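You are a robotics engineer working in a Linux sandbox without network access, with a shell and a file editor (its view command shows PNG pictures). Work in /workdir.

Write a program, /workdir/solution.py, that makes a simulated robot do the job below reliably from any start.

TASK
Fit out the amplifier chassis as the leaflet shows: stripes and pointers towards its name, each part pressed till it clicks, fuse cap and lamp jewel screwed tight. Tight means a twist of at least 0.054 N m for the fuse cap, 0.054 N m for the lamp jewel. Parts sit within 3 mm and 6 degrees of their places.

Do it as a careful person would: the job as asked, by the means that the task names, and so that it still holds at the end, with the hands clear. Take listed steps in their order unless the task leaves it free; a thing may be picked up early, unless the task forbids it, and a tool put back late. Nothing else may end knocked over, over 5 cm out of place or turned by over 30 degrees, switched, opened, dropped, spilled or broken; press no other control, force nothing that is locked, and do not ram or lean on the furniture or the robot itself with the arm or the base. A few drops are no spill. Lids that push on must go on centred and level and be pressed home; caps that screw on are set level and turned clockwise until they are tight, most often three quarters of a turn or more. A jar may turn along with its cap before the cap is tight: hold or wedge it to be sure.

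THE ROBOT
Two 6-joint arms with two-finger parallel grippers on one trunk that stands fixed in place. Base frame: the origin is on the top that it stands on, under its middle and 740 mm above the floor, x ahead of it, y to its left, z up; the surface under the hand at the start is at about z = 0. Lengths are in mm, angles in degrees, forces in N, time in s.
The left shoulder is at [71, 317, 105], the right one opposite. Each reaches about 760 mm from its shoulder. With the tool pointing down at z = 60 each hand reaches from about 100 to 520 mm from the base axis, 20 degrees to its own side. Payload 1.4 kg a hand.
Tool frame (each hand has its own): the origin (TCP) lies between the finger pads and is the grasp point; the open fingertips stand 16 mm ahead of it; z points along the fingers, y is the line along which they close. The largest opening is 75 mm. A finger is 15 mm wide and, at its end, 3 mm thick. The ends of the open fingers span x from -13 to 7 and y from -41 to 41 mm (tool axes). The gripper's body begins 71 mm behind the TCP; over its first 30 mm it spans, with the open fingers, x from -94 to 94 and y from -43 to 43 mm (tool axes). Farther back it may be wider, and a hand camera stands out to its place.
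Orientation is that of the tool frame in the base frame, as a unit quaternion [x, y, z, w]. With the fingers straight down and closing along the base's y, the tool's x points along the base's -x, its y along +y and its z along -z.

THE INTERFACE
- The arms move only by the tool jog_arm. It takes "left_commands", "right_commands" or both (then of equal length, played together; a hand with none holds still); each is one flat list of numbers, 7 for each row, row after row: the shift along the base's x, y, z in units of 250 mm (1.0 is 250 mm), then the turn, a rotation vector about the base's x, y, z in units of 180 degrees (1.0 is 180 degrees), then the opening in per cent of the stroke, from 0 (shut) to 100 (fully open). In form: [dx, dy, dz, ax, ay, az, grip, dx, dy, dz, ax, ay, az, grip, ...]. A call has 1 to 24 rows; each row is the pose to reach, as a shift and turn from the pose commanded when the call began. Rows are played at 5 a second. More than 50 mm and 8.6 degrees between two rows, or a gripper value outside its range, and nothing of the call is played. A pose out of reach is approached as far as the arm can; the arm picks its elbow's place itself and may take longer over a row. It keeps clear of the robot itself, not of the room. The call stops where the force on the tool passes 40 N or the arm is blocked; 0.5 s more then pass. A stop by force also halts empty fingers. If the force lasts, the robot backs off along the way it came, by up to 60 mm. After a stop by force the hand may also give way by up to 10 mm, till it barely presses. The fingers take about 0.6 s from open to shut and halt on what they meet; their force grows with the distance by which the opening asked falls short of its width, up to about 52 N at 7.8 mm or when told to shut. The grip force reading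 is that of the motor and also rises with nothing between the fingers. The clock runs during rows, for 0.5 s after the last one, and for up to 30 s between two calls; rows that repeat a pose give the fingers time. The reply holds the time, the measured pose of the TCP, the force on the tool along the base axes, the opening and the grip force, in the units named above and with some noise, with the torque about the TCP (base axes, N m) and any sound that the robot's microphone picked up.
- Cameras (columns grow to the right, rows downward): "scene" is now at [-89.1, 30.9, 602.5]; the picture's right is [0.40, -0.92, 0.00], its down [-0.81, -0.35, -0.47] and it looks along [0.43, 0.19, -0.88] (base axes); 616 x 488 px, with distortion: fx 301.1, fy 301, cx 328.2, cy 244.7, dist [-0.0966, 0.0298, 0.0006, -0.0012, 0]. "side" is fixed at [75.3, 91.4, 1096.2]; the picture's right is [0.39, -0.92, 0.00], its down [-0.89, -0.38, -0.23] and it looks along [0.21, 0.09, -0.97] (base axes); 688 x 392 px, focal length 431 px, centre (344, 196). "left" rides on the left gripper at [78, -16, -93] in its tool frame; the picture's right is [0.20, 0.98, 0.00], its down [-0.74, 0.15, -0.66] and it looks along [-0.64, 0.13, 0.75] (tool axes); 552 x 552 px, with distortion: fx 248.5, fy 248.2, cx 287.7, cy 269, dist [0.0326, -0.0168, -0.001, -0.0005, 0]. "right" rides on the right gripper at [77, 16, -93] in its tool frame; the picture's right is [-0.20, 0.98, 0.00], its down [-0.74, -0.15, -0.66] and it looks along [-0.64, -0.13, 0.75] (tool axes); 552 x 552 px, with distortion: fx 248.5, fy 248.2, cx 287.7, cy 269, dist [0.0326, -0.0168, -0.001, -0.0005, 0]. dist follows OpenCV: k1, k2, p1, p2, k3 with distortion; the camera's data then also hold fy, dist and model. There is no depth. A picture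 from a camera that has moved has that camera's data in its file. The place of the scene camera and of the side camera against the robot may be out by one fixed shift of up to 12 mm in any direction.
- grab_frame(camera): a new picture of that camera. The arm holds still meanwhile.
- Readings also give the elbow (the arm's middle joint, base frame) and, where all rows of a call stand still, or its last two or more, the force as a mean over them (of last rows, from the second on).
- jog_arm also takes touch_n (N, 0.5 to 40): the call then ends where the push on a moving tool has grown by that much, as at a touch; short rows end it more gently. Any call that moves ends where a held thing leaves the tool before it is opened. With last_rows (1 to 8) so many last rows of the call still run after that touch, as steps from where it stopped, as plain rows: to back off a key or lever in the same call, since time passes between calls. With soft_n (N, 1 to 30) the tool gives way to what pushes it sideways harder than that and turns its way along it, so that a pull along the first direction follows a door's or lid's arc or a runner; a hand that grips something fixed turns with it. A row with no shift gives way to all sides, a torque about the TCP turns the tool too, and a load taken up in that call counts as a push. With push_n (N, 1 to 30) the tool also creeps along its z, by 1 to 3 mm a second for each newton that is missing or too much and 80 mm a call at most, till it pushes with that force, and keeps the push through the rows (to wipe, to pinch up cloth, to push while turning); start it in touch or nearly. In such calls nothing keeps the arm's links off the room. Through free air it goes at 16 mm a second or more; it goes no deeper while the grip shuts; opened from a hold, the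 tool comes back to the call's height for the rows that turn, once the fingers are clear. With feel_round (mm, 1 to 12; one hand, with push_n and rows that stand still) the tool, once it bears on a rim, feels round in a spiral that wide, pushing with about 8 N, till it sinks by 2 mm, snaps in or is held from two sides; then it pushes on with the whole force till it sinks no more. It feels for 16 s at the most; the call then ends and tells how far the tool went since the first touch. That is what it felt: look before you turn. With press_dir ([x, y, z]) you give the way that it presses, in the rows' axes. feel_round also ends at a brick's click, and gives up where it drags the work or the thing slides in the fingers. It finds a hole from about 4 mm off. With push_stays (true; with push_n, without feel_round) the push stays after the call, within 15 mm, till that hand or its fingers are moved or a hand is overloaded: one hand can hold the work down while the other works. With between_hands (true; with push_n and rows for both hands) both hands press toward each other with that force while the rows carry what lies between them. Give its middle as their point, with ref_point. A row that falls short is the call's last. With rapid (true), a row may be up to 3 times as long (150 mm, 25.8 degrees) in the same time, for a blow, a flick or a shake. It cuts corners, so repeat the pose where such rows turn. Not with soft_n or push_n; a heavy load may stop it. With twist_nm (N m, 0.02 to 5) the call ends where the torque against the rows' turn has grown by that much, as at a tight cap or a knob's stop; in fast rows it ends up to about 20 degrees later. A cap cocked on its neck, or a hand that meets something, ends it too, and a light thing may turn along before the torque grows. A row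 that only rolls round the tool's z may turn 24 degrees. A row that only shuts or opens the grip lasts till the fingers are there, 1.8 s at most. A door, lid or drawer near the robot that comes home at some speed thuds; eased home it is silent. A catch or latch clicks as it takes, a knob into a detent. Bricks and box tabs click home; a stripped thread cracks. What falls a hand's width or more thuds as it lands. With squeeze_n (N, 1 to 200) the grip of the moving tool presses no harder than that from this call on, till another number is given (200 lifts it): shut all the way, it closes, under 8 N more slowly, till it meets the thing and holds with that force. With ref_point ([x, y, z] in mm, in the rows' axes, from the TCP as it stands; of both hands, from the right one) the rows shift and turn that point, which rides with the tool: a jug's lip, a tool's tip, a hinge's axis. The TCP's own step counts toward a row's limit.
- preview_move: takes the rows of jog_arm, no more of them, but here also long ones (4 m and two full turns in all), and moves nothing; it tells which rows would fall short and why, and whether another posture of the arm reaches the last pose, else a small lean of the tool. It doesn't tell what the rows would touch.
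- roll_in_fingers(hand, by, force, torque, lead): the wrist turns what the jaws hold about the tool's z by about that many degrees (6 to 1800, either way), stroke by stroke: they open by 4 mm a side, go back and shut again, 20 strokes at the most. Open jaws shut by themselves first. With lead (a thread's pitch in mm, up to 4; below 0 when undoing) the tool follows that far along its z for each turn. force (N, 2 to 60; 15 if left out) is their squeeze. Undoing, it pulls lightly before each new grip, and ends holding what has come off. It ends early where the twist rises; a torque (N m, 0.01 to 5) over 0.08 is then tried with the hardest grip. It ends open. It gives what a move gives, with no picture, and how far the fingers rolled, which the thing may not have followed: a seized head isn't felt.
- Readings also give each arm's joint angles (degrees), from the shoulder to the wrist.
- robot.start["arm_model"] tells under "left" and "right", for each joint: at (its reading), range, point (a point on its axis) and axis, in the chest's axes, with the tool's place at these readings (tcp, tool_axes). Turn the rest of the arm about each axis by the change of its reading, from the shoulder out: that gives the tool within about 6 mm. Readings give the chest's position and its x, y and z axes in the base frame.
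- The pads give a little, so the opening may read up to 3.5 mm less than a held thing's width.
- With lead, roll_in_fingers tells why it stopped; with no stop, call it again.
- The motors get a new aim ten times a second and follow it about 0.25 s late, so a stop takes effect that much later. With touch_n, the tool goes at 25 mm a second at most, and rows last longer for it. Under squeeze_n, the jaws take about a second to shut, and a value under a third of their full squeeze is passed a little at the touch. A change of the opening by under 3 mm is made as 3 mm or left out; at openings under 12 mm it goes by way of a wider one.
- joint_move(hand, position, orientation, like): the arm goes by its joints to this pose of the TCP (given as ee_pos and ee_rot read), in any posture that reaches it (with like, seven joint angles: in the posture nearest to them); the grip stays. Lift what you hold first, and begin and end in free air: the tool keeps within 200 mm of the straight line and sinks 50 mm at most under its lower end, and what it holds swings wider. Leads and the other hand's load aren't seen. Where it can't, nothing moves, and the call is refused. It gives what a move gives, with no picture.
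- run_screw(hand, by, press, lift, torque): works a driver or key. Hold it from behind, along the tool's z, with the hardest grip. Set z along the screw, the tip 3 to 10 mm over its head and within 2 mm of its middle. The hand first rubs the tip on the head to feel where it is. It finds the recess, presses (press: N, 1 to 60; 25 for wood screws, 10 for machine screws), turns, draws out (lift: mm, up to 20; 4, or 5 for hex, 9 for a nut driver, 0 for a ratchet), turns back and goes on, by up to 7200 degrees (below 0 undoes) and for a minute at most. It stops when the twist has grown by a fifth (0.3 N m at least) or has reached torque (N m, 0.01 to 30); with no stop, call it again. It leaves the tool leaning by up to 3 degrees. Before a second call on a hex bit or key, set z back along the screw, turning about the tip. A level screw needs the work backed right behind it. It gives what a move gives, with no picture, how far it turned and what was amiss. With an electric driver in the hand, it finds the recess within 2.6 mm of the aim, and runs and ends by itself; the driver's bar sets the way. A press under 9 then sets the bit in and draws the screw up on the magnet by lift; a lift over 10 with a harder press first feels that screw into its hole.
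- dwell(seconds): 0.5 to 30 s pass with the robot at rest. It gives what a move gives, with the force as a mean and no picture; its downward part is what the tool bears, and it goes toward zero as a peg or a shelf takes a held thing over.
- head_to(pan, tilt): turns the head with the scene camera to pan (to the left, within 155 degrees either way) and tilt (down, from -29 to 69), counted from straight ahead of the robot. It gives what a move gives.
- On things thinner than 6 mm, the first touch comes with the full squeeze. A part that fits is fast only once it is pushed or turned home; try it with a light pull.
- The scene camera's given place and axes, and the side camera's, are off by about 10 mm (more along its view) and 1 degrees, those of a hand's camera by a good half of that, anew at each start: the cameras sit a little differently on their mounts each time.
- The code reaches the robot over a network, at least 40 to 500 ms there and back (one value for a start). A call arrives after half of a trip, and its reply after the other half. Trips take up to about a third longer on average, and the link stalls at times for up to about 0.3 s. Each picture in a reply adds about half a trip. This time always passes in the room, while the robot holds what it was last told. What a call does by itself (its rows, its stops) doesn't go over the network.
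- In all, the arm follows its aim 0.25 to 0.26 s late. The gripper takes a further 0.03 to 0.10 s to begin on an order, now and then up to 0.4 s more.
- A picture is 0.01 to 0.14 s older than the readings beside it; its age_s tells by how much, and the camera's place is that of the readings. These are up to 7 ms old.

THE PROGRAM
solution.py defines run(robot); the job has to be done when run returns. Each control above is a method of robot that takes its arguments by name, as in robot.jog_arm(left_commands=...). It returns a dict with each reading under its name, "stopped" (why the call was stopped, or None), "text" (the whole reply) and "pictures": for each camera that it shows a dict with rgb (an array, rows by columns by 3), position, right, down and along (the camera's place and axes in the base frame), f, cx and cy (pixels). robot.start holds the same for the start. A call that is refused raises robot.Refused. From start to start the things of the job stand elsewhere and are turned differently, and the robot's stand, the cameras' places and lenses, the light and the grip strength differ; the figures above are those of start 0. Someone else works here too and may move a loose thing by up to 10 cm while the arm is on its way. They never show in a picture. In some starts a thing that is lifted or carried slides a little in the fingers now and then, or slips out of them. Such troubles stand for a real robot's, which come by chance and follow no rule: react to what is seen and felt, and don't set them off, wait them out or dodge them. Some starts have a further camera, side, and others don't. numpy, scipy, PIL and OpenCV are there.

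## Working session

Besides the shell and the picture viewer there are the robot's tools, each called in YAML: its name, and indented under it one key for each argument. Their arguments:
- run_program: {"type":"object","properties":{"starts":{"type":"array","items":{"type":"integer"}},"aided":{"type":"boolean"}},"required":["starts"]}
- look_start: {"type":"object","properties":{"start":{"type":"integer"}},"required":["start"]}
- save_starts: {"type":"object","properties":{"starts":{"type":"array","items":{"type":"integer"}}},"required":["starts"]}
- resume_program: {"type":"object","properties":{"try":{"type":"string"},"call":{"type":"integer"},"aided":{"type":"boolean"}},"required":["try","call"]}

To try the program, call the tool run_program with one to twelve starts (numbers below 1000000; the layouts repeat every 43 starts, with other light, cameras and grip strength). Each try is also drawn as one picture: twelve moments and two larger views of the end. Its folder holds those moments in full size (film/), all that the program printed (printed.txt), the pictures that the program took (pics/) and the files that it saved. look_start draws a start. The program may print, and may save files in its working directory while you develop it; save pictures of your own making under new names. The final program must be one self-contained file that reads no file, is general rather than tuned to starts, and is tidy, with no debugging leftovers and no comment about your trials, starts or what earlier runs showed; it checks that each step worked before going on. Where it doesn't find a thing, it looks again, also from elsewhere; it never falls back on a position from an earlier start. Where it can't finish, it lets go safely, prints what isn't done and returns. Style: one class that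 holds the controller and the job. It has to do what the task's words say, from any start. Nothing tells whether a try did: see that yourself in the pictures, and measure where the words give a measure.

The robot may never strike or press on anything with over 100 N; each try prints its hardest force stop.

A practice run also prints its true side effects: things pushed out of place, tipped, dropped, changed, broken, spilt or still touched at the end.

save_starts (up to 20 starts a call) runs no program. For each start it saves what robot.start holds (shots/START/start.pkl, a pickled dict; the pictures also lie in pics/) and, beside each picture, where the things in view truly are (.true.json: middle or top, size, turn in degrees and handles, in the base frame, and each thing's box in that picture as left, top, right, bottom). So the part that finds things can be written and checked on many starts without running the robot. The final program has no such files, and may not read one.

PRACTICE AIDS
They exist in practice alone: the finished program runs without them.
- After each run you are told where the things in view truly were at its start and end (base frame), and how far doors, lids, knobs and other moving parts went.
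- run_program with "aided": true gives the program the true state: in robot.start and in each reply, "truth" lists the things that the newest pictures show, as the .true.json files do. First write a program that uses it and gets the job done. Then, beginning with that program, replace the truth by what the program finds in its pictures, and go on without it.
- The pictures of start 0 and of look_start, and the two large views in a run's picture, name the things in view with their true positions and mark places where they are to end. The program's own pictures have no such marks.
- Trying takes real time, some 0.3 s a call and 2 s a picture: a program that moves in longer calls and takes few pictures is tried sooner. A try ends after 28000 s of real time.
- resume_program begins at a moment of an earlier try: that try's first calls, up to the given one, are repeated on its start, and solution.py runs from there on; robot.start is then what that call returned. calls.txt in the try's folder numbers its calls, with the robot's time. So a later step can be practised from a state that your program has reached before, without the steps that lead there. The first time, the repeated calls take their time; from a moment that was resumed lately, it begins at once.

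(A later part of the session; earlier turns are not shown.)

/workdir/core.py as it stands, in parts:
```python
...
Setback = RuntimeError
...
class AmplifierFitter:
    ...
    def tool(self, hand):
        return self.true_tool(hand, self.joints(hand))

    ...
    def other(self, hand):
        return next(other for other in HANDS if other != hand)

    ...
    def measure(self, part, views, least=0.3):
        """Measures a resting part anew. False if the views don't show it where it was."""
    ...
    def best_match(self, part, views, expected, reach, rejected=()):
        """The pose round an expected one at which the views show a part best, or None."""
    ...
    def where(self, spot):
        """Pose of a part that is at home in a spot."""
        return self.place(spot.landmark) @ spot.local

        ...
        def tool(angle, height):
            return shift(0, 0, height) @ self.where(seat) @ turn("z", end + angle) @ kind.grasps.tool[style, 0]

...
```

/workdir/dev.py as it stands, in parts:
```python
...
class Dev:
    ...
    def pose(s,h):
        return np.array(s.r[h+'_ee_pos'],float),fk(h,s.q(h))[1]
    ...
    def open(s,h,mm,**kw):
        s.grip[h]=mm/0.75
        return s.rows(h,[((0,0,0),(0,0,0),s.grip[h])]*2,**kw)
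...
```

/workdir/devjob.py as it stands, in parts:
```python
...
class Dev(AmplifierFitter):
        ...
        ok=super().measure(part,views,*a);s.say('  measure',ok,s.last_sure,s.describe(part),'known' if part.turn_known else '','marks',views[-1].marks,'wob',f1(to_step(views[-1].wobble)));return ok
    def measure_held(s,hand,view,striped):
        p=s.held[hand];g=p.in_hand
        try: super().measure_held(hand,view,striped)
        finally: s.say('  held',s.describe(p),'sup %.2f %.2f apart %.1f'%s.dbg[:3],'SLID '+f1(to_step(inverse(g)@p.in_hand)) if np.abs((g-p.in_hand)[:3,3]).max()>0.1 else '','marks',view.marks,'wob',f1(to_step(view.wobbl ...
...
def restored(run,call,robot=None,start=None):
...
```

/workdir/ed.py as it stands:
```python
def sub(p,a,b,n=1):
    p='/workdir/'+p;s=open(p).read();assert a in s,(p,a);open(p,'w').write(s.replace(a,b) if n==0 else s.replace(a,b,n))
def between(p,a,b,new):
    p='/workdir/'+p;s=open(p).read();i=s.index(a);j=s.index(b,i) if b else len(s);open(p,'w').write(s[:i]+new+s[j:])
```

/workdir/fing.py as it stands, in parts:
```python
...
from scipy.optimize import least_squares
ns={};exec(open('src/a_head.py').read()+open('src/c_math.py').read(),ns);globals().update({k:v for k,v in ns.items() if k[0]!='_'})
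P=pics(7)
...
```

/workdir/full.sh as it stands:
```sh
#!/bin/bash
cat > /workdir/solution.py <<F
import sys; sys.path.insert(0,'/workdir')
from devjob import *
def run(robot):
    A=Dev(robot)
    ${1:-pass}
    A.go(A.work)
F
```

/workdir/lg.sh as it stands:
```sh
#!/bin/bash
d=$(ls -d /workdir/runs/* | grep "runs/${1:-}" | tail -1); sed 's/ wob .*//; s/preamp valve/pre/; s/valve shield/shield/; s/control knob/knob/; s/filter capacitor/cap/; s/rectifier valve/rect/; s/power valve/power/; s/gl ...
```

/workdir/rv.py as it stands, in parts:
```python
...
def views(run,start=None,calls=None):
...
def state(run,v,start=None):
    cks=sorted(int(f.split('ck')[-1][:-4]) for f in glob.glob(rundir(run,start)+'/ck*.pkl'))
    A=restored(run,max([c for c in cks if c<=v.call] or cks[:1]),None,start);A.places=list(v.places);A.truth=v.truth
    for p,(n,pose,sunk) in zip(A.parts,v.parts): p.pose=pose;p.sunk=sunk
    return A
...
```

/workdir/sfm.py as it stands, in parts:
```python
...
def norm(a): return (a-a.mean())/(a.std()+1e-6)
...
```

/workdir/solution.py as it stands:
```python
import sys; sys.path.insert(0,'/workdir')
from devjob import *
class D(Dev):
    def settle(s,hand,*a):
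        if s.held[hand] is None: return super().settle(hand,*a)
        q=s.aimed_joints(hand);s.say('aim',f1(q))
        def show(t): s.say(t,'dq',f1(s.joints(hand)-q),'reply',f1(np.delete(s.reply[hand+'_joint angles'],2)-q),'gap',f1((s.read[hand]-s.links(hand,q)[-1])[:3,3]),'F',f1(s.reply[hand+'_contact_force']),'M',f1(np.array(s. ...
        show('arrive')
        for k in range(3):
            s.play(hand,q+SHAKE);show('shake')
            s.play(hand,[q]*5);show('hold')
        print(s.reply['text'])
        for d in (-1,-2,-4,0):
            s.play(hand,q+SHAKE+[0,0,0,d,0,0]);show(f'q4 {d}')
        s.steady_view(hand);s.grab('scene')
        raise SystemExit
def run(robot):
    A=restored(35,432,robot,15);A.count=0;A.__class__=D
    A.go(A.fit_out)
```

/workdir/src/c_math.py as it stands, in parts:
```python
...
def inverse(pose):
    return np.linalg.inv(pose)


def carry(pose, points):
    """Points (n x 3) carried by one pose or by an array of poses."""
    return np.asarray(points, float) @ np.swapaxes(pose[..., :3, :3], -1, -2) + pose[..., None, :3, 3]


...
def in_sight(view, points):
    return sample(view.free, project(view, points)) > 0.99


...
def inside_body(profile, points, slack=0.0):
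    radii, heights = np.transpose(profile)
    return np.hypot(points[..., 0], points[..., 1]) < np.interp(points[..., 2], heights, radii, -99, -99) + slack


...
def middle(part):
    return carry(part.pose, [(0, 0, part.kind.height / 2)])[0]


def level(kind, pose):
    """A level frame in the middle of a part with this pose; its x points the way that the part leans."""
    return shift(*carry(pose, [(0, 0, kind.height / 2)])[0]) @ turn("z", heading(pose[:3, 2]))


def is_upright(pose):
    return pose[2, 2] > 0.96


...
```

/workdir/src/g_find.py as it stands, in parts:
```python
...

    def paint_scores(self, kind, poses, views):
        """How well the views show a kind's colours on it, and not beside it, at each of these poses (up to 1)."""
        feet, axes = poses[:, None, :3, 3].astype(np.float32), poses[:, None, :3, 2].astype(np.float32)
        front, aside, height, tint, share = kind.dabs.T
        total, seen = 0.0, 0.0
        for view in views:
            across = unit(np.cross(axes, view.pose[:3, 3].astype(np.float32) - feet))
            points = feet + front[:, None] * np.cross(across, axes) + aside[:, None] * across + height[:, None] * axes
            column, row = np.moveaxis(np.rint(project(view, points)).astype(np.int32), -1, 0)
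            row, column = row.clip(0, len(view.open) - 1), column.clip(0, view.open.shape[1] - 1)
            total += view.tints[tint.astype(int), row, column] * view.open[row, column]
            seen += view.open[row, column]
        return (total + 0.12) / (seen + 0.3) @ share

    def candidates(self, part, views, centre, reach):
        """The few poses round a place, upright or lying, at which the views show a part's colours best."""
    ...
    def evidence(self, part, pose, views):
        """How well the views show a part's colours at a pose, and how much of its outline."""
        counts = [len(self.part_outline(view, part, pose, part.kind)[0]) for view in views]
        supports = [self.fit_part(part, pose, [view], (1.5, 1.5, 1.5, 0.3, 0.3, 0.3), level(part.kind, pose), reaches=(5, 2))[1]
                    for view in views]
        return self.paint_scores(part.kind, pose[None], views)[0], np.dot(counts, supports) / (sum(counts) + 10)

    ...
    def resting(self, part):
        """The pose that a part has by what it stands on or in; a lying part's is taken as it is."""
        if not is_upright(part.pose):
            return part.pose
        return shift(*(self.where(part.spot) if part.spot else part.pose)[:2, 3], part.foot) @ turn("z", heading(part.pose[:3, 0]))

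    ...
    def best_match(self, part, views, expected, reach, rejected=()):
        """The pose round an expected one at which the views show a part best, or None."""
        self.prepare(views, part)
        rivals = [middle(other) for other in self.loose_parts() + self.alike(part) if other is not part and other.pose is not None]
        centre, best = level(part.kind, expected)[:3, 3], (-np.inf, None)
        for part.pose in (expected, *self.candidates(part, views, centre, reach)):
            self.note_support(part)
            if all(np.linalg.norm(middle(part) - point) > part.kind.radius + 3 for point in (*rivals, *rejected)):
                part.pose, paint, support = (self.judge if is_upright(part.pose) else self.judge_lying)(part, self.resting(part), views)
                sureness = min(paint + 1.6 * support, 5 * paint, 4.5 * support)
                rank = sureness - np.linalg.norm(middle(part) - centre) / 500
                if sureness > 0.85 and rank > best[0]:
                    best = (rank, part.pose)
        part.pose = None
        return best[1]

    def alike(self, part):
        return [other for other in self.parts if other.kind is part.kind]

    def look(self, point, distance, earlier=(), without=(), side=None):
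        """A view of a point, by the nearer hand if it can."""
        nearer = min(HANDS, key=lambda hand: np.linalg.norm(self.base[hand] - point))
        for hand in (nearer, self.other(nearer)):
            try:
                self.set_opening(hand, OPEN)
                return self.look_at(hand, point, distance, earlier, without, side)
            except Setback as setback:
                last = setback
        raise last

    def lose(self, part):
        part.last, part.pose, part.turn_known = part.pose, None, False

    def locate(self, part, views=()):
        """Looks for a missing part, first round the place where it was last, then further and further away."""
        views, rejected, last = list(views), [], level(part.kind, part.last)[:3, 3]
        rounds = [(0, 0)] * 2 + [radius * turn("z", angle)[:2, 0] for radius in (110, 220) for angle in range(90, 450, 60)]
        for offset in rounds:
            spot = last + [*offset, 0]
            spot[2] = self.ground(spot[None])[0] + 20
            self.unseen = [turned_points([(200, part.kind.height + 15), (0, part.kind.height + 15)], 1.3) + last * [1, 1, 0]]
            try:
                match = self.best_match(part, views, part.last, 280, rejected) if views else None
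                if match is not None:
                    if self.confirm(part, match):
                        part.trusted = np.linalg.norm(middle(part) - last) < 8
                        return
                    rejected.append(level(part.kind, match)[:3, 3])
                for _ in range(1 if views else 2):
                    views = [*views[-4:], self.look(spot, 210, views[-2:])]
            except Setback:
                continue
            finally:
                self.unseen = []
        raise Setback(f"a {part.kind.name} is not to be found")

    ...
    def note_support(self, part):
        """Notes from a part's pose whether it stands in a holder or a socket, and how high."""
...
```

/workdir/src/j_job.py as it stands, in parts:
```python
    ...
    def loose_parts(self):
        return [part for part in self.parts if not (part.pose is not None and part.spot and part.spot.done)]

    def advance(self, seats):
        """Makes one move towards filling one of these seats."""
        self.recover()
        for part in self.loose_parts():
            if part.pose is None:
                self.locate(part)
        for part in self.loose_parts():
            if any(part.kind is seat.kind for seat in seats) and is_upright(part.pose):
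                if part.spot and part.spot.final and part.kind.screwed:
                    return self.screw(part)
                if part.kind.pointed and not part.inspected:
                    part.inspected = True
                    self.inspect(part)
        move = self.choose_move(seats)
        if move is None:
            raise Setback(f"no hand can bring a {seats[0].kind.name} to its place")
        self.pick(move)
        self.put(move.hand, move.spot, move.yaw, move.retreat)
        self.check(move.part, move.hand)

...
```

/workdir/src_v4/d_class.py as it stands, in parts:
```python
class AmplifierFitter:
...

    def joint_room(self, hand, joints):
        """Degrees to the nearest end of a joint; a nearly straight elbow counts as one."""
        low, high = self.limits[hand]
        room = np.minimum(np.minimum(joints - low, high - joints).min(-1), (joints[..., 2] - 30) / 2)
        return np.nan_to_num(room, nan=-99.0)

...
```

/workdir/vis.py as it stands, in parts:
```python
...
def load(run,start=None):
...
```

```bash
cd /workdir; python3 - <<'F'
from rv import *
import os
R=[]
for d in sorted(glob.glob('runs/03[035]_start*')):
    if os.path.exists(d+'/views.pkl'):
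        W=pickle.load(open(d+'/views.pkl','rb'))
        ck=max(glob.glob(d+'/ck*.pkl'),key=lambda f:int(f.split('ck')[-1][:-4]));C=pickle.load(open(ck,'rb'))['calibration']
        for h in HANDS:
            Q=np.array([w['joints'] for w in W if w.get('hand')==h])
            T=Q+C[h][:6]
            R.append((T[:,3].max(),d[5:],h,Q[:,3].max(),C[h][:6].round(1),T[:,5].min(),T[:,5].max()))
for r in sorted(R,key=lambda r:-r[0])[:16]: print(*[np.round(x,1) if not isinstance(x,str) else x for x in r])
print(np.std([r[4] for r in R],0),np.abs([r[4] for r in R]).max(0))
print(sorted(round(r[5],1) for r in R)[:5],sorted(round(r[6],1) for r in R)[-5:])
F
```

```text
89.3 030_start10 left 85.2 [-2.1  0.8 -0.1  4.1 -0.1  0.3] -112.2 109.0
88.5 035_start15 right 84.9 [-0.6 -0.2  1.   3.6  1.  -3.8] -108.0 107.4
88.4 030_start15 right 84.6 [-0.7 -0.2  0.8  3.8  1.  -3.9] -112.9 68.2
88.2 030_start20 left 85.5 [-0.5  0.4  0.   2.6  0.9 -3.2] -118.0 106.3
87.8 033_start10 left 84.2 [-1.9  0.2  0.8  3.6 -0.1  0.4] -112.1 108.6
87.8 030_start11 left 85.7 [-0.5  0.4  0.   2.1 -1.  -1.1] -115.0 111.7
87.3 035_start42 left 85.5 [-0.7 -0.   0.2  1.9 -0.9 -2.6] -112.9 112.0
87.2 035_start20 left 84.9 [-0.5  0.3  0.2  2.4  0.9 -3.2] -118.3 108.1
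87.0 033_start11 left 84.8 [-0.5  0.3 -0.2  2.3 -1.1 -1.3] -115.1 110.4
86.9 030_start11 right 83.9 [-0.5 -0.1 -0.   3.  -0.  -2.6] -108.0 55.1
86.7 035_start32 right 84.6 [-1.5  0.6  0.   2.1 -3.2 -2.4] -117.0 110.6
86.7 035_start28 right 82.3 [-1.4  0.6  0.1  4.4 -0.6  0.1] -111.9 109.6
86.2 035_start18 right 85.5 [ 0.2  0.4 -0.5  0.7  0.7 -1.8] -107.7 99.8
86.0 030_start16 right 85.0 [-0.7 -0.1 -1.2  1.1 -0.3  1.2] -110.5 77.9
85.6 030_start15 left 85.3 [ 0.6  0.6 -0.1  0.3 -0.7  1.9] -112.5 109.7
85.5 030_start8 left 85.4 [0.1 0.1 0.2 0.2 0.1 3.5] -107.3 115.4
[0.8 0.3 0.4 2.1 1.5 1.8] [2.1 0.8 1.2 4.4 3.4 3.9]
[np.float64(-119.3), np.float64(-118.3), np.float64(-118.0), np.float64(-117.0), np.float64(-116.9)] [np.float64(112.4), np.float64(112.4), np.float64(115.4), np.float64(115.7), np.float64(118.2)]
```

```bash
cd /workdir; python3 - <<'F'
from ed import *
sub('src/d_class.py','''    def joint_room(self, hand, joints):
        """Degrees to the nearest end of a joint; a nearly straight elbow counts as one."""
        low, high = self.limits[hand]
''','''    def joint_range(self, hand):
        """The readings between which the joints may be told to stand and truly can."""
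        offsets = self.calibration[hand][:6]
        return self.limits[hand] - [offsets.clip(None, 0), offsets.clip(0)]

    def joint_room(self, hand, joints):
        """Degrees to the nearest end of a joint; a nearly straight elbow counts as one."""
        low, high = self.joint_range(hand)
''')
sub('src/e_plan.py','low, high = self.limits[hand]','low, high = self.joint_range(hand)')
F
python3 build.py;  W=190 ./lg.sh '035_start15$' | awk '$1>=935' | grep -v stroke
```

```text
 949 2253s === seat 12 jewel cpu 111
 949 2253s plan jewel NONE 0.1s
 949 2253s plan knob [0.4 -310.3 -44.3] right cost 7.1 tilt 10 az -250 h 21 yaw 50 via [-40 -100 0] 0.1s
 949 2253s plan knob [0.4 -310.3 -44.3] right cost 6.4 tilt 0 az 70 h 21 yaw 0 via [-40 -220 -45] 0.1s
 949 2253s plan knob [0.4 -310.3 -44.3] right cost 6.5 tilt 0 az 80 h 21 yaw 70 via [-140 -140 -50] 0.1s
 949 2253s plan knob [0.4 -310.3 -44.3] right cost 6.4 tilt 0 az 90 h 21 yaw 330 via [-70 -280 -45] 0.1s
 949 2253s plan knob [0.4 -310.3 -44.3] right cost 6.4 tilt 0 az -260 h 21 yaw 50 via [-140 -70 -50] 0.1s
 949 2253s plan knob [0.4 -310.3 -44.3] right cost 6.5 tilt 0 az 80 h 21 yaw 10 via [-160 -210 -50] 0.1s
 949 2253s plan knob [0.4 -310.3 -44.3] right cost 8.4 tilt 10 az 90 h 21 yaw 40 via [-140 0 -50] 0.1s
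 949 2253s plan knob [0.4 -310.3 -44.3] right cost 6.4 tilt 0 az -60 h 21 yaw 50 via [-90 -390 -45] 0.1s
 949 2253s plan knob NONE 0.6s
 949 2253s PICK right knob at [0.4 -310.3 -44.3] yaw -5.9 | err [0.4 -0.3 0.7] T -6 tilt 0 foot -45
 955 2274s settle [0.3 1 -1.2] [2.2 0.6 -0.4] [-0.9 -0.6 0.6] q [4.4 4.8 114.8 56.6 88.8 -55.4]
 956 2274s m True 0.82 0.53 knob at [0.1 -309.9 -45] yaw -7.4 | err [0.1 0.1 0] T -6 tilt 0 foot -45 known marks 0
 959 2280s m True 0.74 0.46 knob at [0.3 -309.7 -44.9] yaw -9 | err [0.3 0.3 0.1] T -6 tilt 0 foot -45 known marks 0
 962 2286s m True 0.78 0.50 knob at [0.5 -308.9 -44.9] yaw -9.6 | err [0.5 1.1 0.1] T -6 tilt 0 foot -45 known marks 0
 965 2292s opening 19.8
 965 2292s PUT [-40 -220 -45] yaw -4
 968 2298s held knob at [-39.5 -219.5 -21.5] yaw -2.7 | err [0.5 0.5 -0.5] T 1 tilt 0 foot -21 sup 0.45 0.41 apart 0.5 marks 0
 972 2312s settle [-0.8 0.1 -1.1] [0.9 -0.4 -0.2] [-0.1 -0.6 -0.1] q [25.8 2.6 123.4 50 88.4 -41.2]
 973 2312s held knob at [-40.1 -220 -41.3] yaw -2.7 tilt 0.2 | err [0.9 0 -0.3] T 1 tilt 0 foot -41 sup 0.48 0.43 apart 0.2 marks 0
 975 2317s lower [1.1 1.4 -0.1] F [0.6 0.2 1.3]
 980 2323s m True 0.82 0.48 knob at [-39.6 -219.6 -45] yaw -3.2 | err [0.4 0.4 0] T 1 tilt 0 foot -45 known marks 0
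 980 2323s === seat 12 jewel cpu 116
 980 2323s plan jewel NONE 0.1s
 980 2323s plan knob [0.5 -390.5 -44.3] right cost 7.1 tilt 10 az 60 h 21 yaw 100 via [-40 -100 0] 0.1s
 980 2323s plan knob [0.5 -390.5 -44.3] right cost 6.4 tilt 0 az 80 h 21 yaw 0 via [-90 -270 -45] 0.1s
 980 2323s plan knob [0.5 -390.5 -44.3] right cost 6.5 tilt 0 az 80 h 21 yaw 70 via [-140 -140 -50] 0.1s
 980 2323s plan knob [0.5 -390.5 -44.3] right cost 6.5 tilt 0 az 20 h 21 yaw 320 via [-160 -210 -50] 0.1s
 980 2323s plan knob [0.5 -390.5 -44.3] right cost 6.5 tilt 0 az 50 h 21 yaw 100 via [-140 -70 -50] 0.1s
 980 2323s plan knob [0.5 -390.5 -44.3] right cost 6.4 tilt 0 az -10 h 21 yaw 10 via [-80 -390 -45] 0.1s
 980 2323s plan knob [0.5 -390.5 -44.3] right cost 8.3 tilt 10 az 90 h 21 yaw 40 via [-140 0 -50] 0.1s
 980 2323s plan knob [0.5 -390.5 -44.3] right cost 6.5 tilt 0 az 50 h 21 yaw 330 via [-160 -380 -50] 0.1s
 980 2323s PICK right knob at [0.5 -390.5 -44.3] yaw -2.1 | err [0.5 -0.5 0.7] T -1 tilt 0 foot -45
 985 2338s m True 0.74 0.69 knob at [0.7 -390.4 -44.9] yaw -1.9 | err [0.7 -0.4 0.1] T -1 tilt 0 foot -45 known marks 0
 988 2344s m True 0.58 0.55 knob at [2 -390.1 -44.9] yaw -1.5 | err [2 -0.1 0.1] T -1 tilt 0 foot -45 known marks 0
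 992 2357s settle [1.2 0.2 0.4] [-1.3 0.5 -0.3] [0.8 -0.5 0.2] q [-19.1 15.3 109.6 50.9 89 -3]
 993 2357s m True 0.61 0.55 knob at [1.5 -390.7 -44.9] yaw -1.3 | err [1.5 -0.7 0.1] T -1 tilt 0 foot -45 known marks 0
 996 2363s opening 19.4
 996 2363s PUT [-80 -390 -45] yaw 11
 999 2369s held knob at [-81.1 -390 -21.4] yaw 11.3 tilt 0.2 | err [1.9 -0.1 -0.4] T 11 tilt 0 foot -21 sup 0.79 0.75 apart 1.1 marks 0
1004 2385s settle [0.3 -1 14.7] [-0.5 -1.4 13.6] [-2.8 0.1 8.5] [-0.6 -1.4 14] q [-22.8 -3.3 125.7 52.8 89.6 -19.7]
1004 2385s SETBACK the right hand is caught on something
1004 2385s === seat 12 jewel cpu 120
1005 2386s PUT [-70 -390 -45] yaw 90
1009 2398s held knob at [-70.2 -388.9 -20.8] yaw 91 tilt 0.4 | err [0.9 1 -0.8] T 90 tilt 1 foot -20 sup 0.46 0.42 apart 0.5 marks 0
1014 2413s settle [1 -0.5 13.9] [0.8 -1.1 11.4] [-0.7 -2.4 8.7] [2.2 -3 14.1] q [-14.7 -11.8 133.2 53.4 89.9 -90.5]
1014 2413s SETBACK the right hand is caught on something
1014 2413s === seat 12 jewel cpu 121
1015 2415s PUT [-30 -270 -45] yaw 30
1018 2422s held knob at [-29.3 -270 -20.8] yaw 30.8 tilt 0.7 | err [1.6 0.1 -0.8] T 30 tilt 1 foot -20 sup 0.47 0.43 apart 0.5 marks 0
1022 2432s held knob at [-29.5 -269.4 -42.1] yaw 30.5 tilt 0.2 | err [1.5 0.6 -1.1] T 30 tilt 1 foot -41 sup 0.40 0.35 apart 0.1 marks 0
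1024 2437s lower [2.3 0.4 -0.2] F [0.2 -0.3 1.4]
1029 2443s m True 0.82 0.59 knob at [-28.3 -268.7 -44.9] yaw 30.1 | err [0.7 0.3 0.1] T 30 tilt 0 foot -45 known marks 0
1029 2443s plan jewel NONE 0.1s
1029 2443s plan knob [0.5 -230.2 -44.3] right cost 7.5 tilt 0 az 0 h 21 yaw 160 via [-40 -100 0] 0.1s
1029 2443s plan knob [0.5 -230.2 -44.3] right cost 7 tilt 0 az -20 h 21 yaw 190 via [-140 -120 -50] 0.1s
1029 2443s plan knob [0.5 -230.2 -44.3] right cost 7.2 tilt 0 az -80 h 21 yaw 250 via [-140 -50 -50] 0.1s
1029 2443s plan knob [0.5 -230.2 -44.3] right cost 6.8 tilt 0 az 30 h 21 yaw 40 via [-80 -270 -45] 0.1s
1029 2443s plan knob [0.5 -230.2 -44.3] right cost 7.1 tilt 0 az -80 h 21 yaw 10 via [-160 -190 -50] 0.1s
1029 2443s plan knob [0.5 -230.2 -44.3] right cost 11.6 tilt 10 az 0 h 21 yaw 130 via [-140 20 -50] 0.1s
1029 2443s plan knob [0.5 -230.2 -44.3] right cost 7 tilt 0 az -80 h 21 yaw 70 via [-90 -340 -45] 0.1s
1029 2443s plan knob NONE 0.7s
1029 2443s PICK right knob at [0.5 -230.2 -44.3] yaw -3.8 | err [0.5 0.8 0.7] T -5 tilt 0 foot -45
1034 2461s settle [1.1 0.3 -1.9] [-0.2 1.3 -0.6] [-0.4 0 0.4] q [15.3 11.1 107.6 57.3 88.5 -6.7]
1035 2461s m True 0.43 0.63 knob at [0.5 -230.1 -45] yaw -4.2 | err [0.6 0.9 0] T -5 tilt 0 foot -45 known marks 0
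1038 2467s m True 0.35 0.55 knob at [0.6 -230.3 -44.9] yaw -4.5 | err [0.6 0.6 0.1] T -5 tilt 0 foot -45 known marks 0
1042 2475s opening 19.8
1042 2475s PUT [-80 -270 -45] yaw 39
1046 2485s held knob at [-79.7 -269.1 -21.1] yaw 40.2 tilt 0.3 | err [0.4 0.9 -0.1] T 39 tilt 0 foot -21 sup 0.45 0.41 apart 0.1 marks 0
1050 2499s settle [1.6 -0.2 -0.6] [-0.8 -0.5 0.9] [-0.8 -0.2 -0.9] q [18.4 -9.6 134.9 51.3 88.4 -48.3]
1051 2499s held knob at [-81.1 -269.4 -42] yaw 40.1 tilt 0.5 | err [0 0.6 0] T 39 tilt 0 foot -42 sup 0.44 0.39 apart 0.2 marks 0
1053 2504s lower [1.3 1.3 -0.1] F [0.1 -0.6 2.7]
1058 2510s m True 0.43 0.55 knob at [-79.3 -268.4 -45] yaw 39.7 | err [-0.3 0.6 0] T 39 tilt 0 foot -45 known marks 0
1058 2510s === seat 12 jewel cpu 129
1058 2510s plan jewel NONE 0.1s
1058 2510s plan knob [-28.4 -268.7 -44.9] right cost 7.5 tilt 0 az -100 h 21 yaw 260 via [-40 -100 0] 0.1s
1058 2510s plan knob [-28.4 -268.7 -44.9] right cost 6.8 tilt 0 az 70 h 21 yaw 80 via [-140 -130 -50] 0.1s
1058 2510s plan knob [-28.4 -268.7 -44.9] right cost 6.7 tilt 0 az -80 h 21 yaw 250 via [-140 -60 -50] 0.1s
1058 2510s plan knob [-28.4 -268.7 -44.9] right cost 6.8 tilt 0 az -80 h 21 yaw 50 via [-160 -200 -50] 0.1s
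1058 2510s plan knob [-28.4 -268.7 -44.9] right cost 9.3 tilt 10 az 70 h 21 yaw 60 via [-140 10 -50] 0.1s
1058 2510s plan knob [-28.4 -268.7 -44.9] right cost 6.5 tilt 0 az 60 h 21 yaw 0 via [-80 -320 -45] 0.1s
1058 2510s plan knob [-28.4 -268.7 -44.9] right cost 6.5 tilt 0 az 60 h 21 yaw 330 via [-50 -380 -45] 0.1s
1058 2510s plan knob NONE 0.7s
1058 2510s PICK right knob at [-28.4 -268.7 -44.9] yaw 30.1 | err [0.6 0.3 0.1] T 30 tilt 0 foot -45
1063 2524s m True 0.82 0.58 knob at [-29.3 -268.5 -45] yaw 30 | err [-0.3 0.5 0] T 30 tilt 0 foot -45 known marks 0
1067 2538s settle [0 0.9 -1] [0.2 0.9 -0.3] [-0.9 -0.6 -0.9] q [16.4 -1.1 128.4 49.1 88.7 -69.5]
1068 2538s m True 0.74 0.50 knob at [-29.2 -268 -44.9] yaw -12 | err [-0.2 1 0.1] T 30 tilt 0 foot -45 marks 0
1071 2544s opening 19.8
1071 2544s PUT [-50 -380 -45] yaw 288
1074 2551s held knob at [-49.8 -379.6 -19.8] yaw -71.3 tilt 0.4 | err [1.1 0.5 0.2] T -30 tilt 0 foot -20 sup 0.40 0.36 apart 0.8 marks 0
1078 2561s held knob at [-50.3 -380.1 -41.1] yaw -71.1 tilt 0.3 | err [0.7 0 0.9] T -30 tilt 0 foot -42 sup 0.29 0.24 apart 1.2 marks 0
1080 2566s lower [1.8 0.1 0.3] F [1.3 -0.4 2.2]
1085 2572s m True 0.52 0.52 knob at [-48.7 -379.3 -44.9] yaw -71.2 | err [0.3 -0.3 0.1] T -31 tilt 0 foot -45 marks 0
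1085 2572s === seat 12 jewel cpu 135
1085 2572s plan jewel NONE 0.1s
1085 2572s SETBACK no hand can bring a jewel to its place
1085 2572s exit
1085 2572s done 13 cpu 135
```

```bash
cd /workdir; W=190 ./lg.sh '035_start15$' | grep -E "jewel|LOCATE" | head -12;  W=190 ./lg.sh '035_start15$' | awk '$1<=100' | cut -c1-150 | head -50
```

```text
 42 83s m False 0.28 0.00 jewel at [-77.1 -390.2 -45] yaw 0 marks 2
 42 83s LOCATE rect [76.8 390.5 -43]
 50 108s LOCATE jewel [-77.1 -390.2 -45]
 50 108s match jewel at [78 -307.7 -45] yaw 0.9 tilt 0
 59 128s match jewel at [78.6 -323 -42.7] yaw 152 tilt 89.3
 769 1851s === seat 12 jewel cpu 107
 797 1918s === seat 12 jewel cpu 110
 949 2253s === seat 12 jewel cpu 111
 949 2253s plan jewel NONE 0.1s
 980 2323s === seat 12 jewel cpu 116
 980 2323s plan jewel NONE 0.1s
1004 2385s === seat 12 jewel cpu 120
 42 83s m True 0.88 0.57 cap at [0.3 230.5 -42.6] yaw 6.1 tilt 0.2 | err [0.3 0.6 0.4] T 10 tilt 0 foot -43 marks 0
 42 83s m True 0.62 0.59 cap at [0 390.5 -43] yaw 3 | err [0 0.5 0] T 3 tilt 0 foot -43 known marks 0
 42 83s m True 0.82 0.47 power at [77.3 230.6 -42.7] yaw -8.9 | err [0.2 0.7 0.3] T -5 tilt 0 foot -43 marks 0
 42 83s m True 0.83 0.47 power at [77.1 310.5 -42.9] yaw -5.3 | err [0.1 0.6 0.1] T -7 tilt 0 foot -43 known marks 0
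 42 83s m False 0.02 0.16 rect at [76.8 390.5 -43] yaw 0.1 | err [75 -179.7 37] T -140 tilt 86 foot -61 marks 0
 42 83s m True 0.82 0.48 pre at [-77.1 229.6 -41] yaw 3.1 | err [-0.1 -0.4 0] T 8 tilt 0 foot -41 marks 0
 42 83s m True 0.86 0.54 pre at [-77.2 309.9 -41] yaw 0.1 | err [-0.2 0 0] T -12 tilt 0 foot -41 marks 0
 42 83s m True 0.83 0.60 pre at [-77.1 390.4 -40.8] yaw 0.1 | err [-0.1 0.4 0.2] T 9 tilt 0 foot -41 marks 0
 42 83s m True 0.74 0.44 shield at [77.1 -230.6 -45] yaw 0 | err [0.1 -0.6 0] T 7 tilt 0 foot -45 marks 2
 42 83s m True 0.80 0.45 shield at [77.1 -310.4 -45.3] yaw 0 | err [0.1 -0.4 -0.3] T -1 tilt 0 foot -45 marks 2
 42 83s m True 0.76 0.43 shield at [77 -390.2 -45.3] yaw 0 tilt 0.2 | err [0 -0.3 -0.3] T -5 tilt 0 foot -45 marks 2
 42 83s m True 0.42 0.49 fuse at [-77.1 -230.1 -44.6] yaw 0 | err [0 -0.1 0.4] T 0 tilt 0 foot -45 marks 2
 42 83s m False 0.28 0.00 jewel at [-77.1 -390.2 -45] yaw 0 marks 2
 42 83s m True 0.93 0.68 fuse cap at [-77 -309.9 -44] yaw 0 | err [0 0.1 0.5] T 0 tilt 0 foot -45 marks 2
 42 83s m True 0.94 0.63 knob at [0.3 -230.2 -44.3] yaw -3.8 | err [0.3 -0.2 0.7] T -5 tilt 0 foot -45 known marks 2
 42 83s m True 0.93 0.64 knob at [0.2 -310.3 -44.3] yaw -6 | err [0.2 -0.3 0.7] T -6 tilt 0 foot -45 known marks 2
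 42 83s m True 0.78 0.61 knob at [0.3 -390.4 -44.3] yaw -2.1 | err [0.3 -0.4 0.7] T -1 tilt 0 foot -45 known marks 2
 42 83s LOCATE rect [76.8 390.5 -43]
 42 83s match rect at [-39.6 539.7 -35.3] yaw 38.8 tilt 85.4 head 39 | err [-0.5 1.3 -0.4] T -140 tilt 86 foot -61
 50 108s match rect at [-39.8 539.2 -34.6] yaw 39.1 tilt 84.9 head 39 | err [-0.9 1.1 0.7] T -140 tilt 86 foot -61
 50 108s LOCATE jewel [-77.1 -390.2 -45]
 50 108s match jewel at [78 -307.7 -45] yaw 0.9 tilt 0
 59 128s match jewel at [78.6 -323 -42.7] yaw 152 tilt 89.3
 59 128s === seat 0 cap cpu 23
 64 140s m True 0.68 0.50 cap at [0.7 230.3 -43.1] yaw 9.3 | err [0.7 0.2 -0.1] T 10 tilt 0 foot -43 known marks 0
 64 140s plan cap [0.7 230.3 -43.1] left cost 7.5 tilt 20 az -20 h 63 yaw 0 final 0.2s
 64 140s plan cap [0.2 390.2 -43] left cost 7.5 tilt 20 az -20 h 63 yaw 0 final 0.2s
 64 140s PICK left cap at [0.7 230.3 -43.1] yaw 9.3 | err [0.7 0.2 -0.1] T 10 tilt 0 foot -43
 68 149s m True 0.78 0.56 cap at [0.3 230.3 -43.2] yaw 9.4 | err [0.3 0.2 -0.2] T 10 tilt 0 foot -43 known marks 3
 71 156s m True 0.68 0.43 cap at [0.4 230.3 -43.1] yaw 9.5 | err [0.3 0.3 -0.1] T 10 tilt 0 foot -43 known marks 0
 74 162s opening 31.7
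 74 162s PUT [72 -31 0] yaw 0
 78 176s settle [-0.1 0.9 -4.6] [-1.4 1.2 0.5] [-0.4 0.1 0.3] q [44.3 45.9 34.8 79.8 97.9 20.9]
 79 176s held cap at [69.7 -31.1 32] yaw 0.2 tilt 0.2 | err [0.6 0 0] T 0 tilt 0 foot 32 sup 0.96 0.92 apart 0.5 marks 3
 79 176s holder 0.73 chassis
 82 183s held cap at [71.8 -31 17.8] yaw 0 | err [0.8 0 -0.2] T 0 tilt 0 foot 18 sup 0.97 0.93 apart 0.2 marks 3
 82 183s holder 0.62 chassis
 84 189s lower [-0.2 -1 8.5] F [-2 2.7 -0.5]
 84 189s gap [-0.2 -1 8.5] F [-2 2.7 -0.5]
 85 191s gap [0.1 -0.4 7.6] F [3.5 -1.8 8.8]
 86 193s gap [-0.6 -0.2 2] F [0.4 -0.6 10.6]
 87 196s gap [-2.2 -0.5 0.1] F [-0.4 2.6 12.3]
 88 198s ! heard: snap
 88 198s gap [-2.5 0.7 -5] F [1.4 0.1 19.5]
 88 198s gap [-2.5 0.7 -5] F [1.4 0.1 19.5]
 89 201s press True [0.4 -0.9 -1]
 91 205s === seat 1 cap cpu 26
 91 205s plan cap [0.1 390.3 -43] left cost 5.7 tilt 20 az 0 h 63 yaw 0 final 0.2s
 91 205s PICK left cap at [0.1 390.3 -43] yaw 3 | err [0 0.4 0] T 3 tilt 0 foot -43
 95 214s m True 0.70 0.52 cap at [0.6 390.2 -43.1] yaw 2.8 | err [0.6 0.2 -0.1] T 3 tilt 0 foot -43 known marks 0
```

```bash
cd /workdir; python3 - <<'F'
from ed import *
sub('src/g_find.py','''    def paint_scores(self, kind, poses, views):
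        """How well the views show a kind's colours on it, and not beside it, at each of these poses (up to 1)."""''','''    def paint_scores(self, kind, poses, views, benefit=0.12):
        """How well the views show a kind's colours on it, and not beside it, at each of these poses (up to 1).

        What no view shows gets some benefit of the doubt."""''')
sub('src/g_find.py','(total + 0.12) / (seen + 0.3)','(total + benefit) / (seen + 0.3)')
sub('src/g_find.py','self.paint_scores(part.kind, pose[None], views)[0], np.dot','self.paint_scores(part.kind, pose[None], views, 0.02)[0], np.dot')
between('src/g_find.py','        rivals = [middle(other)','        part.pose = None\n        return best[1]','''        rivals = [other for other in self.parts if other is not part and other.pose is not None]
        centre, best = level(part.kind, expected)[:3, 3], (-np.inf, None)
        for part.pose in (expected, *self.candidates(part, views, centre, reach)):
            self.note_support(part)
            if all(np.linalg.norm(middle(part) - point) > part.kind.radius + 3 for point in rejected):
                part.pose, paint, support = (self.judge if is_upright(part.pose) else self.judge_lying)(part, self.resting(part), views)
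                sureness = min(paint + 1.6 * support, 5 * paint, 4.5 * support)
                rank = sureness - np.linalg.norm(middle(part) - centre) / 500
                if sureness > 0.85 and rank > best[0] and not any(overlap(part, other) for other in rivals):
                    best = (rank, part.pose)
''')
between('src/g_find.py','    def alike(','    def look(','')
sub('src/c_math.py','''def level(kind, pose):''','''def overlap(part, other):
    """Whether a part sticks deep in another, other than a cover on what it covers."""
    if part.kind.holder is None and part.spot and part.spot.final:
        return part.kind is other.kind and part.spot is other.spot
    body = carry(inverse(other.pose) @ part.pose, part.kind.hull * 0.7 + [0, 0, 0.15 * part.kind.height])
    return inside_body(other.kind.profile, body).mean() > 0.15


def level(kind, pose):''')
sub('src/g_find.py','''        views, rejected, last = list(views), [], level(part.kind, part.last)[:3, 3]
''','''        rejected, last = [], level(part.kind, part.last)[:3, 3]
        views = list(views) if sum(in_sight(view, last[None])[0] for view in views) > 1 else []
''')
sub('src/j_job.py','''        if move is None:
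            raise Setback(f"no hand can bring''','''        if move is None:
            for part in self.loose_parts():
                if part.kind is seats[0].kind:
                    self.lose(part)
            raise Setback(f"no hand can bring''')
F
python3 build.py; grep -n "alike" src/*.py devjob.py; cat t2[5-9].py | head -80; ls -la *.pkl
```

```text
src/g_find.py:117:                alike = group[:, :3, 2] @ group[best, :3, 2] > 0
src/g_find.py:118:                scores[alike & (np.linalg.norm(middles - middles[best], axis=1) < kind.height / 2 + 5)] = -1
from vis import *
ims=[]
for run,n in ((21,1),(21,4),(21,8),(21,11),(16,15),(16,18),(21,15),(21,18)):
    v=close(run,n)[0];t=v.near;k=KS[t['name']];P=standing(v,t)
    ims.append(overlay(v,k,P,420,0.5,24,label=f'{run}/{n} {carry(inverse(P),[v.pose[:3,3]])[0].round()}'))
grid(ims,4)
from vis import *
for st in STARTS:
    A,V,T,W=data(st)
    print(st,*[f"{v.hand[0]}{np.round(v.tray_colour).astype(int)}" for v in V if hasattr(v,'tray_colour')])
A,V,T,W=data(10)
for t in T: 
    if t['tilt']>3: print(t)
from vis import *
from collections import defaultdict
R=defaultdict(list)
for st in STARTS:
    A,V,T,W=data(st)
    ps=[(SimpleNamespace(kind=KS[t['name']]),W@shift(*t['centre'])@shift(0,0,-HT[t['name']]/2)@turn('z',t['yaw']+90)) for t in T if t['name'] in KS and t['tilt']<3]
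    for v in V:
        if not hasattr(v,'tray_colour'): continue
        v.parts=ps;im=cv2.GaussianBlur(v.rgb,(0,0),1.2)/v.tray_colour*100
        for p,P in ps:
            k=p.kind;e=carry(inverse(P),[v.pose[:3,3]])[0]
            if np.linalg.norm(e)>380: continue
            rr,zz=np.array(k.profile).T
            rz=[(np.interp(z,zz,rr),z) for z in np.arange(17 if k.stem==14 else 14 if k.stem==9 else 2,k.height-2,8 if k.height>40 else 5)]+[(0,k.height),(8,k.height)]
            for r,z in rz:
                for a in (-25,25):
                    X=carry(P,[carry(turn('z',a),[unit(e*[1,1,0])*r+[0,0,z]])[0]])
                    if not A.hidden(v,X,p)[0]: R[k.name,round(r),round(z)].append(sample(im,project(v,X))[0])
        for nm,X in (('wood',carry(A.place(v.hand),level_grid((-160,0,0),5,100,10).reshape(-1,3))),('chassis',carry(A.chassis,level_grid((-45,-60,0),3,50,5).reshape(-1,3))),('tray',carry(A.place(v.hand),level_grid((-40,0,5),5,100,10).reshape(-1,3)))):
            X=X[~A.hidden(v,X,None)]
            if len(X): R[nm,0,0]+=list(sample(im,project(v,X)))
last=''
for k,c in R.items():
    c=np.array(c)+3;f=np.c_[np.log(c[:,1]/100),np.log(c[:,0]/c[:,1]),np.log(c[:,2]/c[:,1])]
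    s=(np.percentile(f,84,0)-np.percentile(f,16,0))/2
    print(k[0] if k[0]!=last else '   ',k[1:],np.median(c-3,0).round().astype(int),s.round(2));last=k[0]
from vis import *
import time,sys
ims=[]
for st in STARTS:
    A,V,T,W=data(st);A.kinds=KS
    for h in HANDS:
        g=np.median([v.tray_colour for v in V if v.hand==h and hasattr(v,'tray_colour')],0)
        for v in V:
            if v.hand==h: v.grey_level=getattr(v,'tray_colour',g)
    A.parts=[SimpleNamespace(kind=k,pose=None,slot=A.place(tr)@shift(x,y,z),tr=tr) for k in KS.values() for tr,x,y,z in k.slots]
    for v in V: A.paint_view(v,None)
    row=[]
    for p in A.parts:
        k=p.kind;vs=[v for v in V if np.linalg.norm(v.pose[:3,3]-p.slot[:3,3])<400]
        ts=[t for t in T if t['name']==k.name];d=[np.linalg.norm(carry(W,[t['centre']])[0]-p.slot[:3,3]-[0,0,HT[k.name]/2]) for t in ts]
        there=min(d+[99])<4
        sc=A.paint_scores(k,p.slot[None],vs)[0]
        Q,su=A.fit_part(p,p.slot,vs,(1.5,1.5,.3,.5,.5,0),sunk=k.stem if p.tr=='left' else 14 if k.radius<4 else -1,reaches=(4,2))
        row.append(f"{k.name[:3]}{'' if there else '*'} {sc:.2f}/{su:.2f}")
        if sc>.4 and su>.3 and (there or not ts): p.pose=Q
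    print(st,' '.join(row))
    for p in A.parts:
        if p.pose is None and p.tr=='left':
            t0=time.time();k=p.kind;vs=[v for v in V if v.hand=='left'][-4:]
            for v in vs: A.paint_view(v,p)
            res=[]
            for C in A.candidates(p,vs,p.slot[:3,3],250):
                up=C[2,2]>.9;Q,su=A.fit_part(p,C,vs,(3,3,1,1,1,0) if up else (3,3,4,5,5,0),C@shift(0,0,k.height/2))
                c=carry(Q,[(0,0,HT[k.name]/2)])[0];d=min([np.linalg.norm(carry(W,[t['centre']])[0]-c) for t in T if t['name']==k.name]+[999])
                res.append((A.paint_scores(k,Q[None],vs)[0],su,d,Q))
            res.sort(key=lambda r:-r[0]-2*r[1])
            print('   ',k.name,round(time.time()-t0,1),*[f"{a:.2f}/{b:.2f} d{d:.1f} t{np.degrees(np.arccos(Q[2,2])):.0f} h{heading(Q[:3,2]):.0f};" for a,b,d,Q in res[:4]])
            if res:
                p.pose=res[0][3];v=min(vs,key=lambda v:np.linalg.norm(v.pose[:3,3]-p.pose[:3,3])+1000*A.hidden(v,carry(p.pose,k.hull),p).mean())
                ims.append(overlay(v,k,p.pose,330,0.32,label=st))
grid(ims,8)
from vis import *
A,V=load(15);D=pickle.load(open('runs/015_start0/views.pkl','rb'));P=D['plays']
for i,p in enumerate(P):
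    if 'reach' in p['text']:
        for j in (i-1,i):
-rw-r--r-- 1 agent agent 229761616 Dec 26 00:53 close.pkl
-rw-r--r-- 1 agent agent 138455531 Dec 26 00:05 data.pkl
-rw-r--r-- 1 agent agent    609637 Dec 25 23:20 fm.pkl
-rw-r--r-- 1 agent agent 512000283 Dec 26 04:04 held.pkl
-rw-r--r-- 1 agent agent   1575885 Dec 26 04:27 hyp.pkl
-rw-r--r-- 1 agent agent  87472807 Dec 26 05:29 knobs.pkl
-rw-r--r-- 1 agent agent      3363 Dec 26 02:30 lying.pkl
-rw-r--r-- 1 agent agent      4831 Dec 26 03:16 pairs.pkl
-rw-r--r-- 1 agent agent      4172 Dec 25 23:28 poses6.pkl
-rw-r--r-- 1 agent agent   4302038 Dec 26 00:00 prof.pkl
-rw-r--r-- 1 agent agent    617332 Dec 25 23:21 sfm.pkl
-rw-r--r-- 1 agent agent  38420842 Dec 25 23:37 views6.pkl
```

```bash
cd /workdir; python3 -m pyflakes core.py 2>&1 | head; sed -i 's/def measure_held(s,hand,view,striped)/def measure_held(s,hand,view,striped)/' devjob.py; python3 - <<'F'
from rv import *
for st,call in ((28,1081),(28,1094),(32,1054)):
    v=views(35,st,[call])[0];A=state(35,v,st)
    p=min((p for p in A.parts if p.kind.name=='control knob'),key=lambda p:np.linalg.norm(p.pose[:3,3]-v.tool[:3,3]))
    print(A.measure(p,[v]))
A=restored(35,59,None,15);V=views(35,15,range(25,60))
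print([v.call for v in V])
p=[p for p in A.parts if p.kind.name=='lamp jewel'][0];A.lose(p)
print(A.best_match(p,[v for v in V if v.hand=='right' and v.call<43][-5:],A.where(p.slot),280))
print(A.best_match(p,V[-2:],p.last,30))
p=[p for p in A.parts if p.kind.name=='rectifier valve'][0];A.lose(p)
print(A.best_match(p,[v for v in V if v.hand=='left' and v.call<43][-5:],A.where(p.slot),280))
F
./full.sh "A.most=12"
```

```text
python3.13: No module named pyflakes
1081     0s   measure True 0.76 0.56 control knob at [0.5 -390.2 -45.0] yaw -0.1 tilt 0.0 | err [0.5 -0.2 0.0] true yaw -1 tilt 0 foot -45 known marks 0 wob [0.1 -0.2 -0.0 -0.0 -0.1 0.1]
True
1087     0s   measure True 0.76 0.48 control knob at [-0.5 -389.9 -44.9] yaw -2.2 tilt 0.0 | err [-0.5 0.1 0.1] true yaw -1 tilt 0 foot -45 known marks 0 wob [0.1 0.2 0.2 -0.1 0.0 0.1]
True
1044     0s   measure True 0.77 0.48 control knob at [0.9 -389.4 -44.9] yaw -2.3 tilt 0.0 | err [0.9 0.6 0.1] true yaw -1 tilt 0 foot -45 known marks 0 wob [0.0 0.0 0.0 0.0 0.0 0.0]
True
[26, 30, 33, 36, 39, 42, 46, 50, 55, 59]Traceback (most recent call last):
  File "<stdin>", line 9, in <module>
  File "/workdir/devjob.py", line 29, in best_match
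    r=super().best_match(part,*a);s.say('  match',s.describe(part,r) if r is not None else None);return r
  File "/workdir/core.py", line 1559, in best_match
    for part.pose in (expected, *self.candidates(part, views, centre, reach)):
                     ^^^^^^^^^^^^^^^^^^^^^^^^^^^^^^^^^^^^^^^^^^^^^^^^^^^^^^^^
  File "/workdir/core.py", line 1424, in candidates
    scores = np.concatenate([self.paint_scores(kind, chunk, views) for chunk in np.array_split(group, 8)])
                             ~~~~~~~~~~~~~~~~~^^^^^^^^^^^^^^^^^^^^
  File "/workdir/core.py", line 1413, in paint_scores
    return (total + benefit) / (seen + 0.3) @ share
           ~~~~~~~~~~~~~~~~~~~~~~~~~~~~~~~~~^~~~~~~
ValueError: matmul: Input operand 0 does not have enough dimensions (has 0, gufunc core with signature (n?,k),(k,m?)->(n?,m?) requires 1)
```

```bash
cd /workdir; python3 - <<'F'
from rv import *
A=restored(35,59,None,15);V=views(35,15,range(0,60))
p=[p for p in A.parts if p.kind.name=='lamp jewel'][0];A.lose(p)
R=[v for v in V if v.hand=='right' and v.call<43][-5:]
print([in_sight(v,A.where(p.slot)[None,:3,3]) for v in R])
print(A.best_match(p,R,A.where(p.slot),280))
print(A.best_match(p,V[-2:],p.last,30))
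p=[p for p in A.parts if p.kind.name=='rectifier valve'][0];A.lose(p)
print(A.best_match(p,[v for v in V if v.hand=='left' and v.call<43][-5:],A.where(p.slot),280))
F
```

```text
[array([False]), array([False]), array([False]), array([False]), array([False])]
  59     0s   match None
None
  59     0s   match None
None
  59     0s   match rectifier valve at [-39.6 539.3 -35.1] yaw 38.4 tilt 85.2
[[  0.1  -0.6   0.8 298.2]
 [  0.1   0.8   0.6 532.7]
 [ -1.   -0.    0.1  14.9]
 [  0.    0.    0.    1. ]]
```

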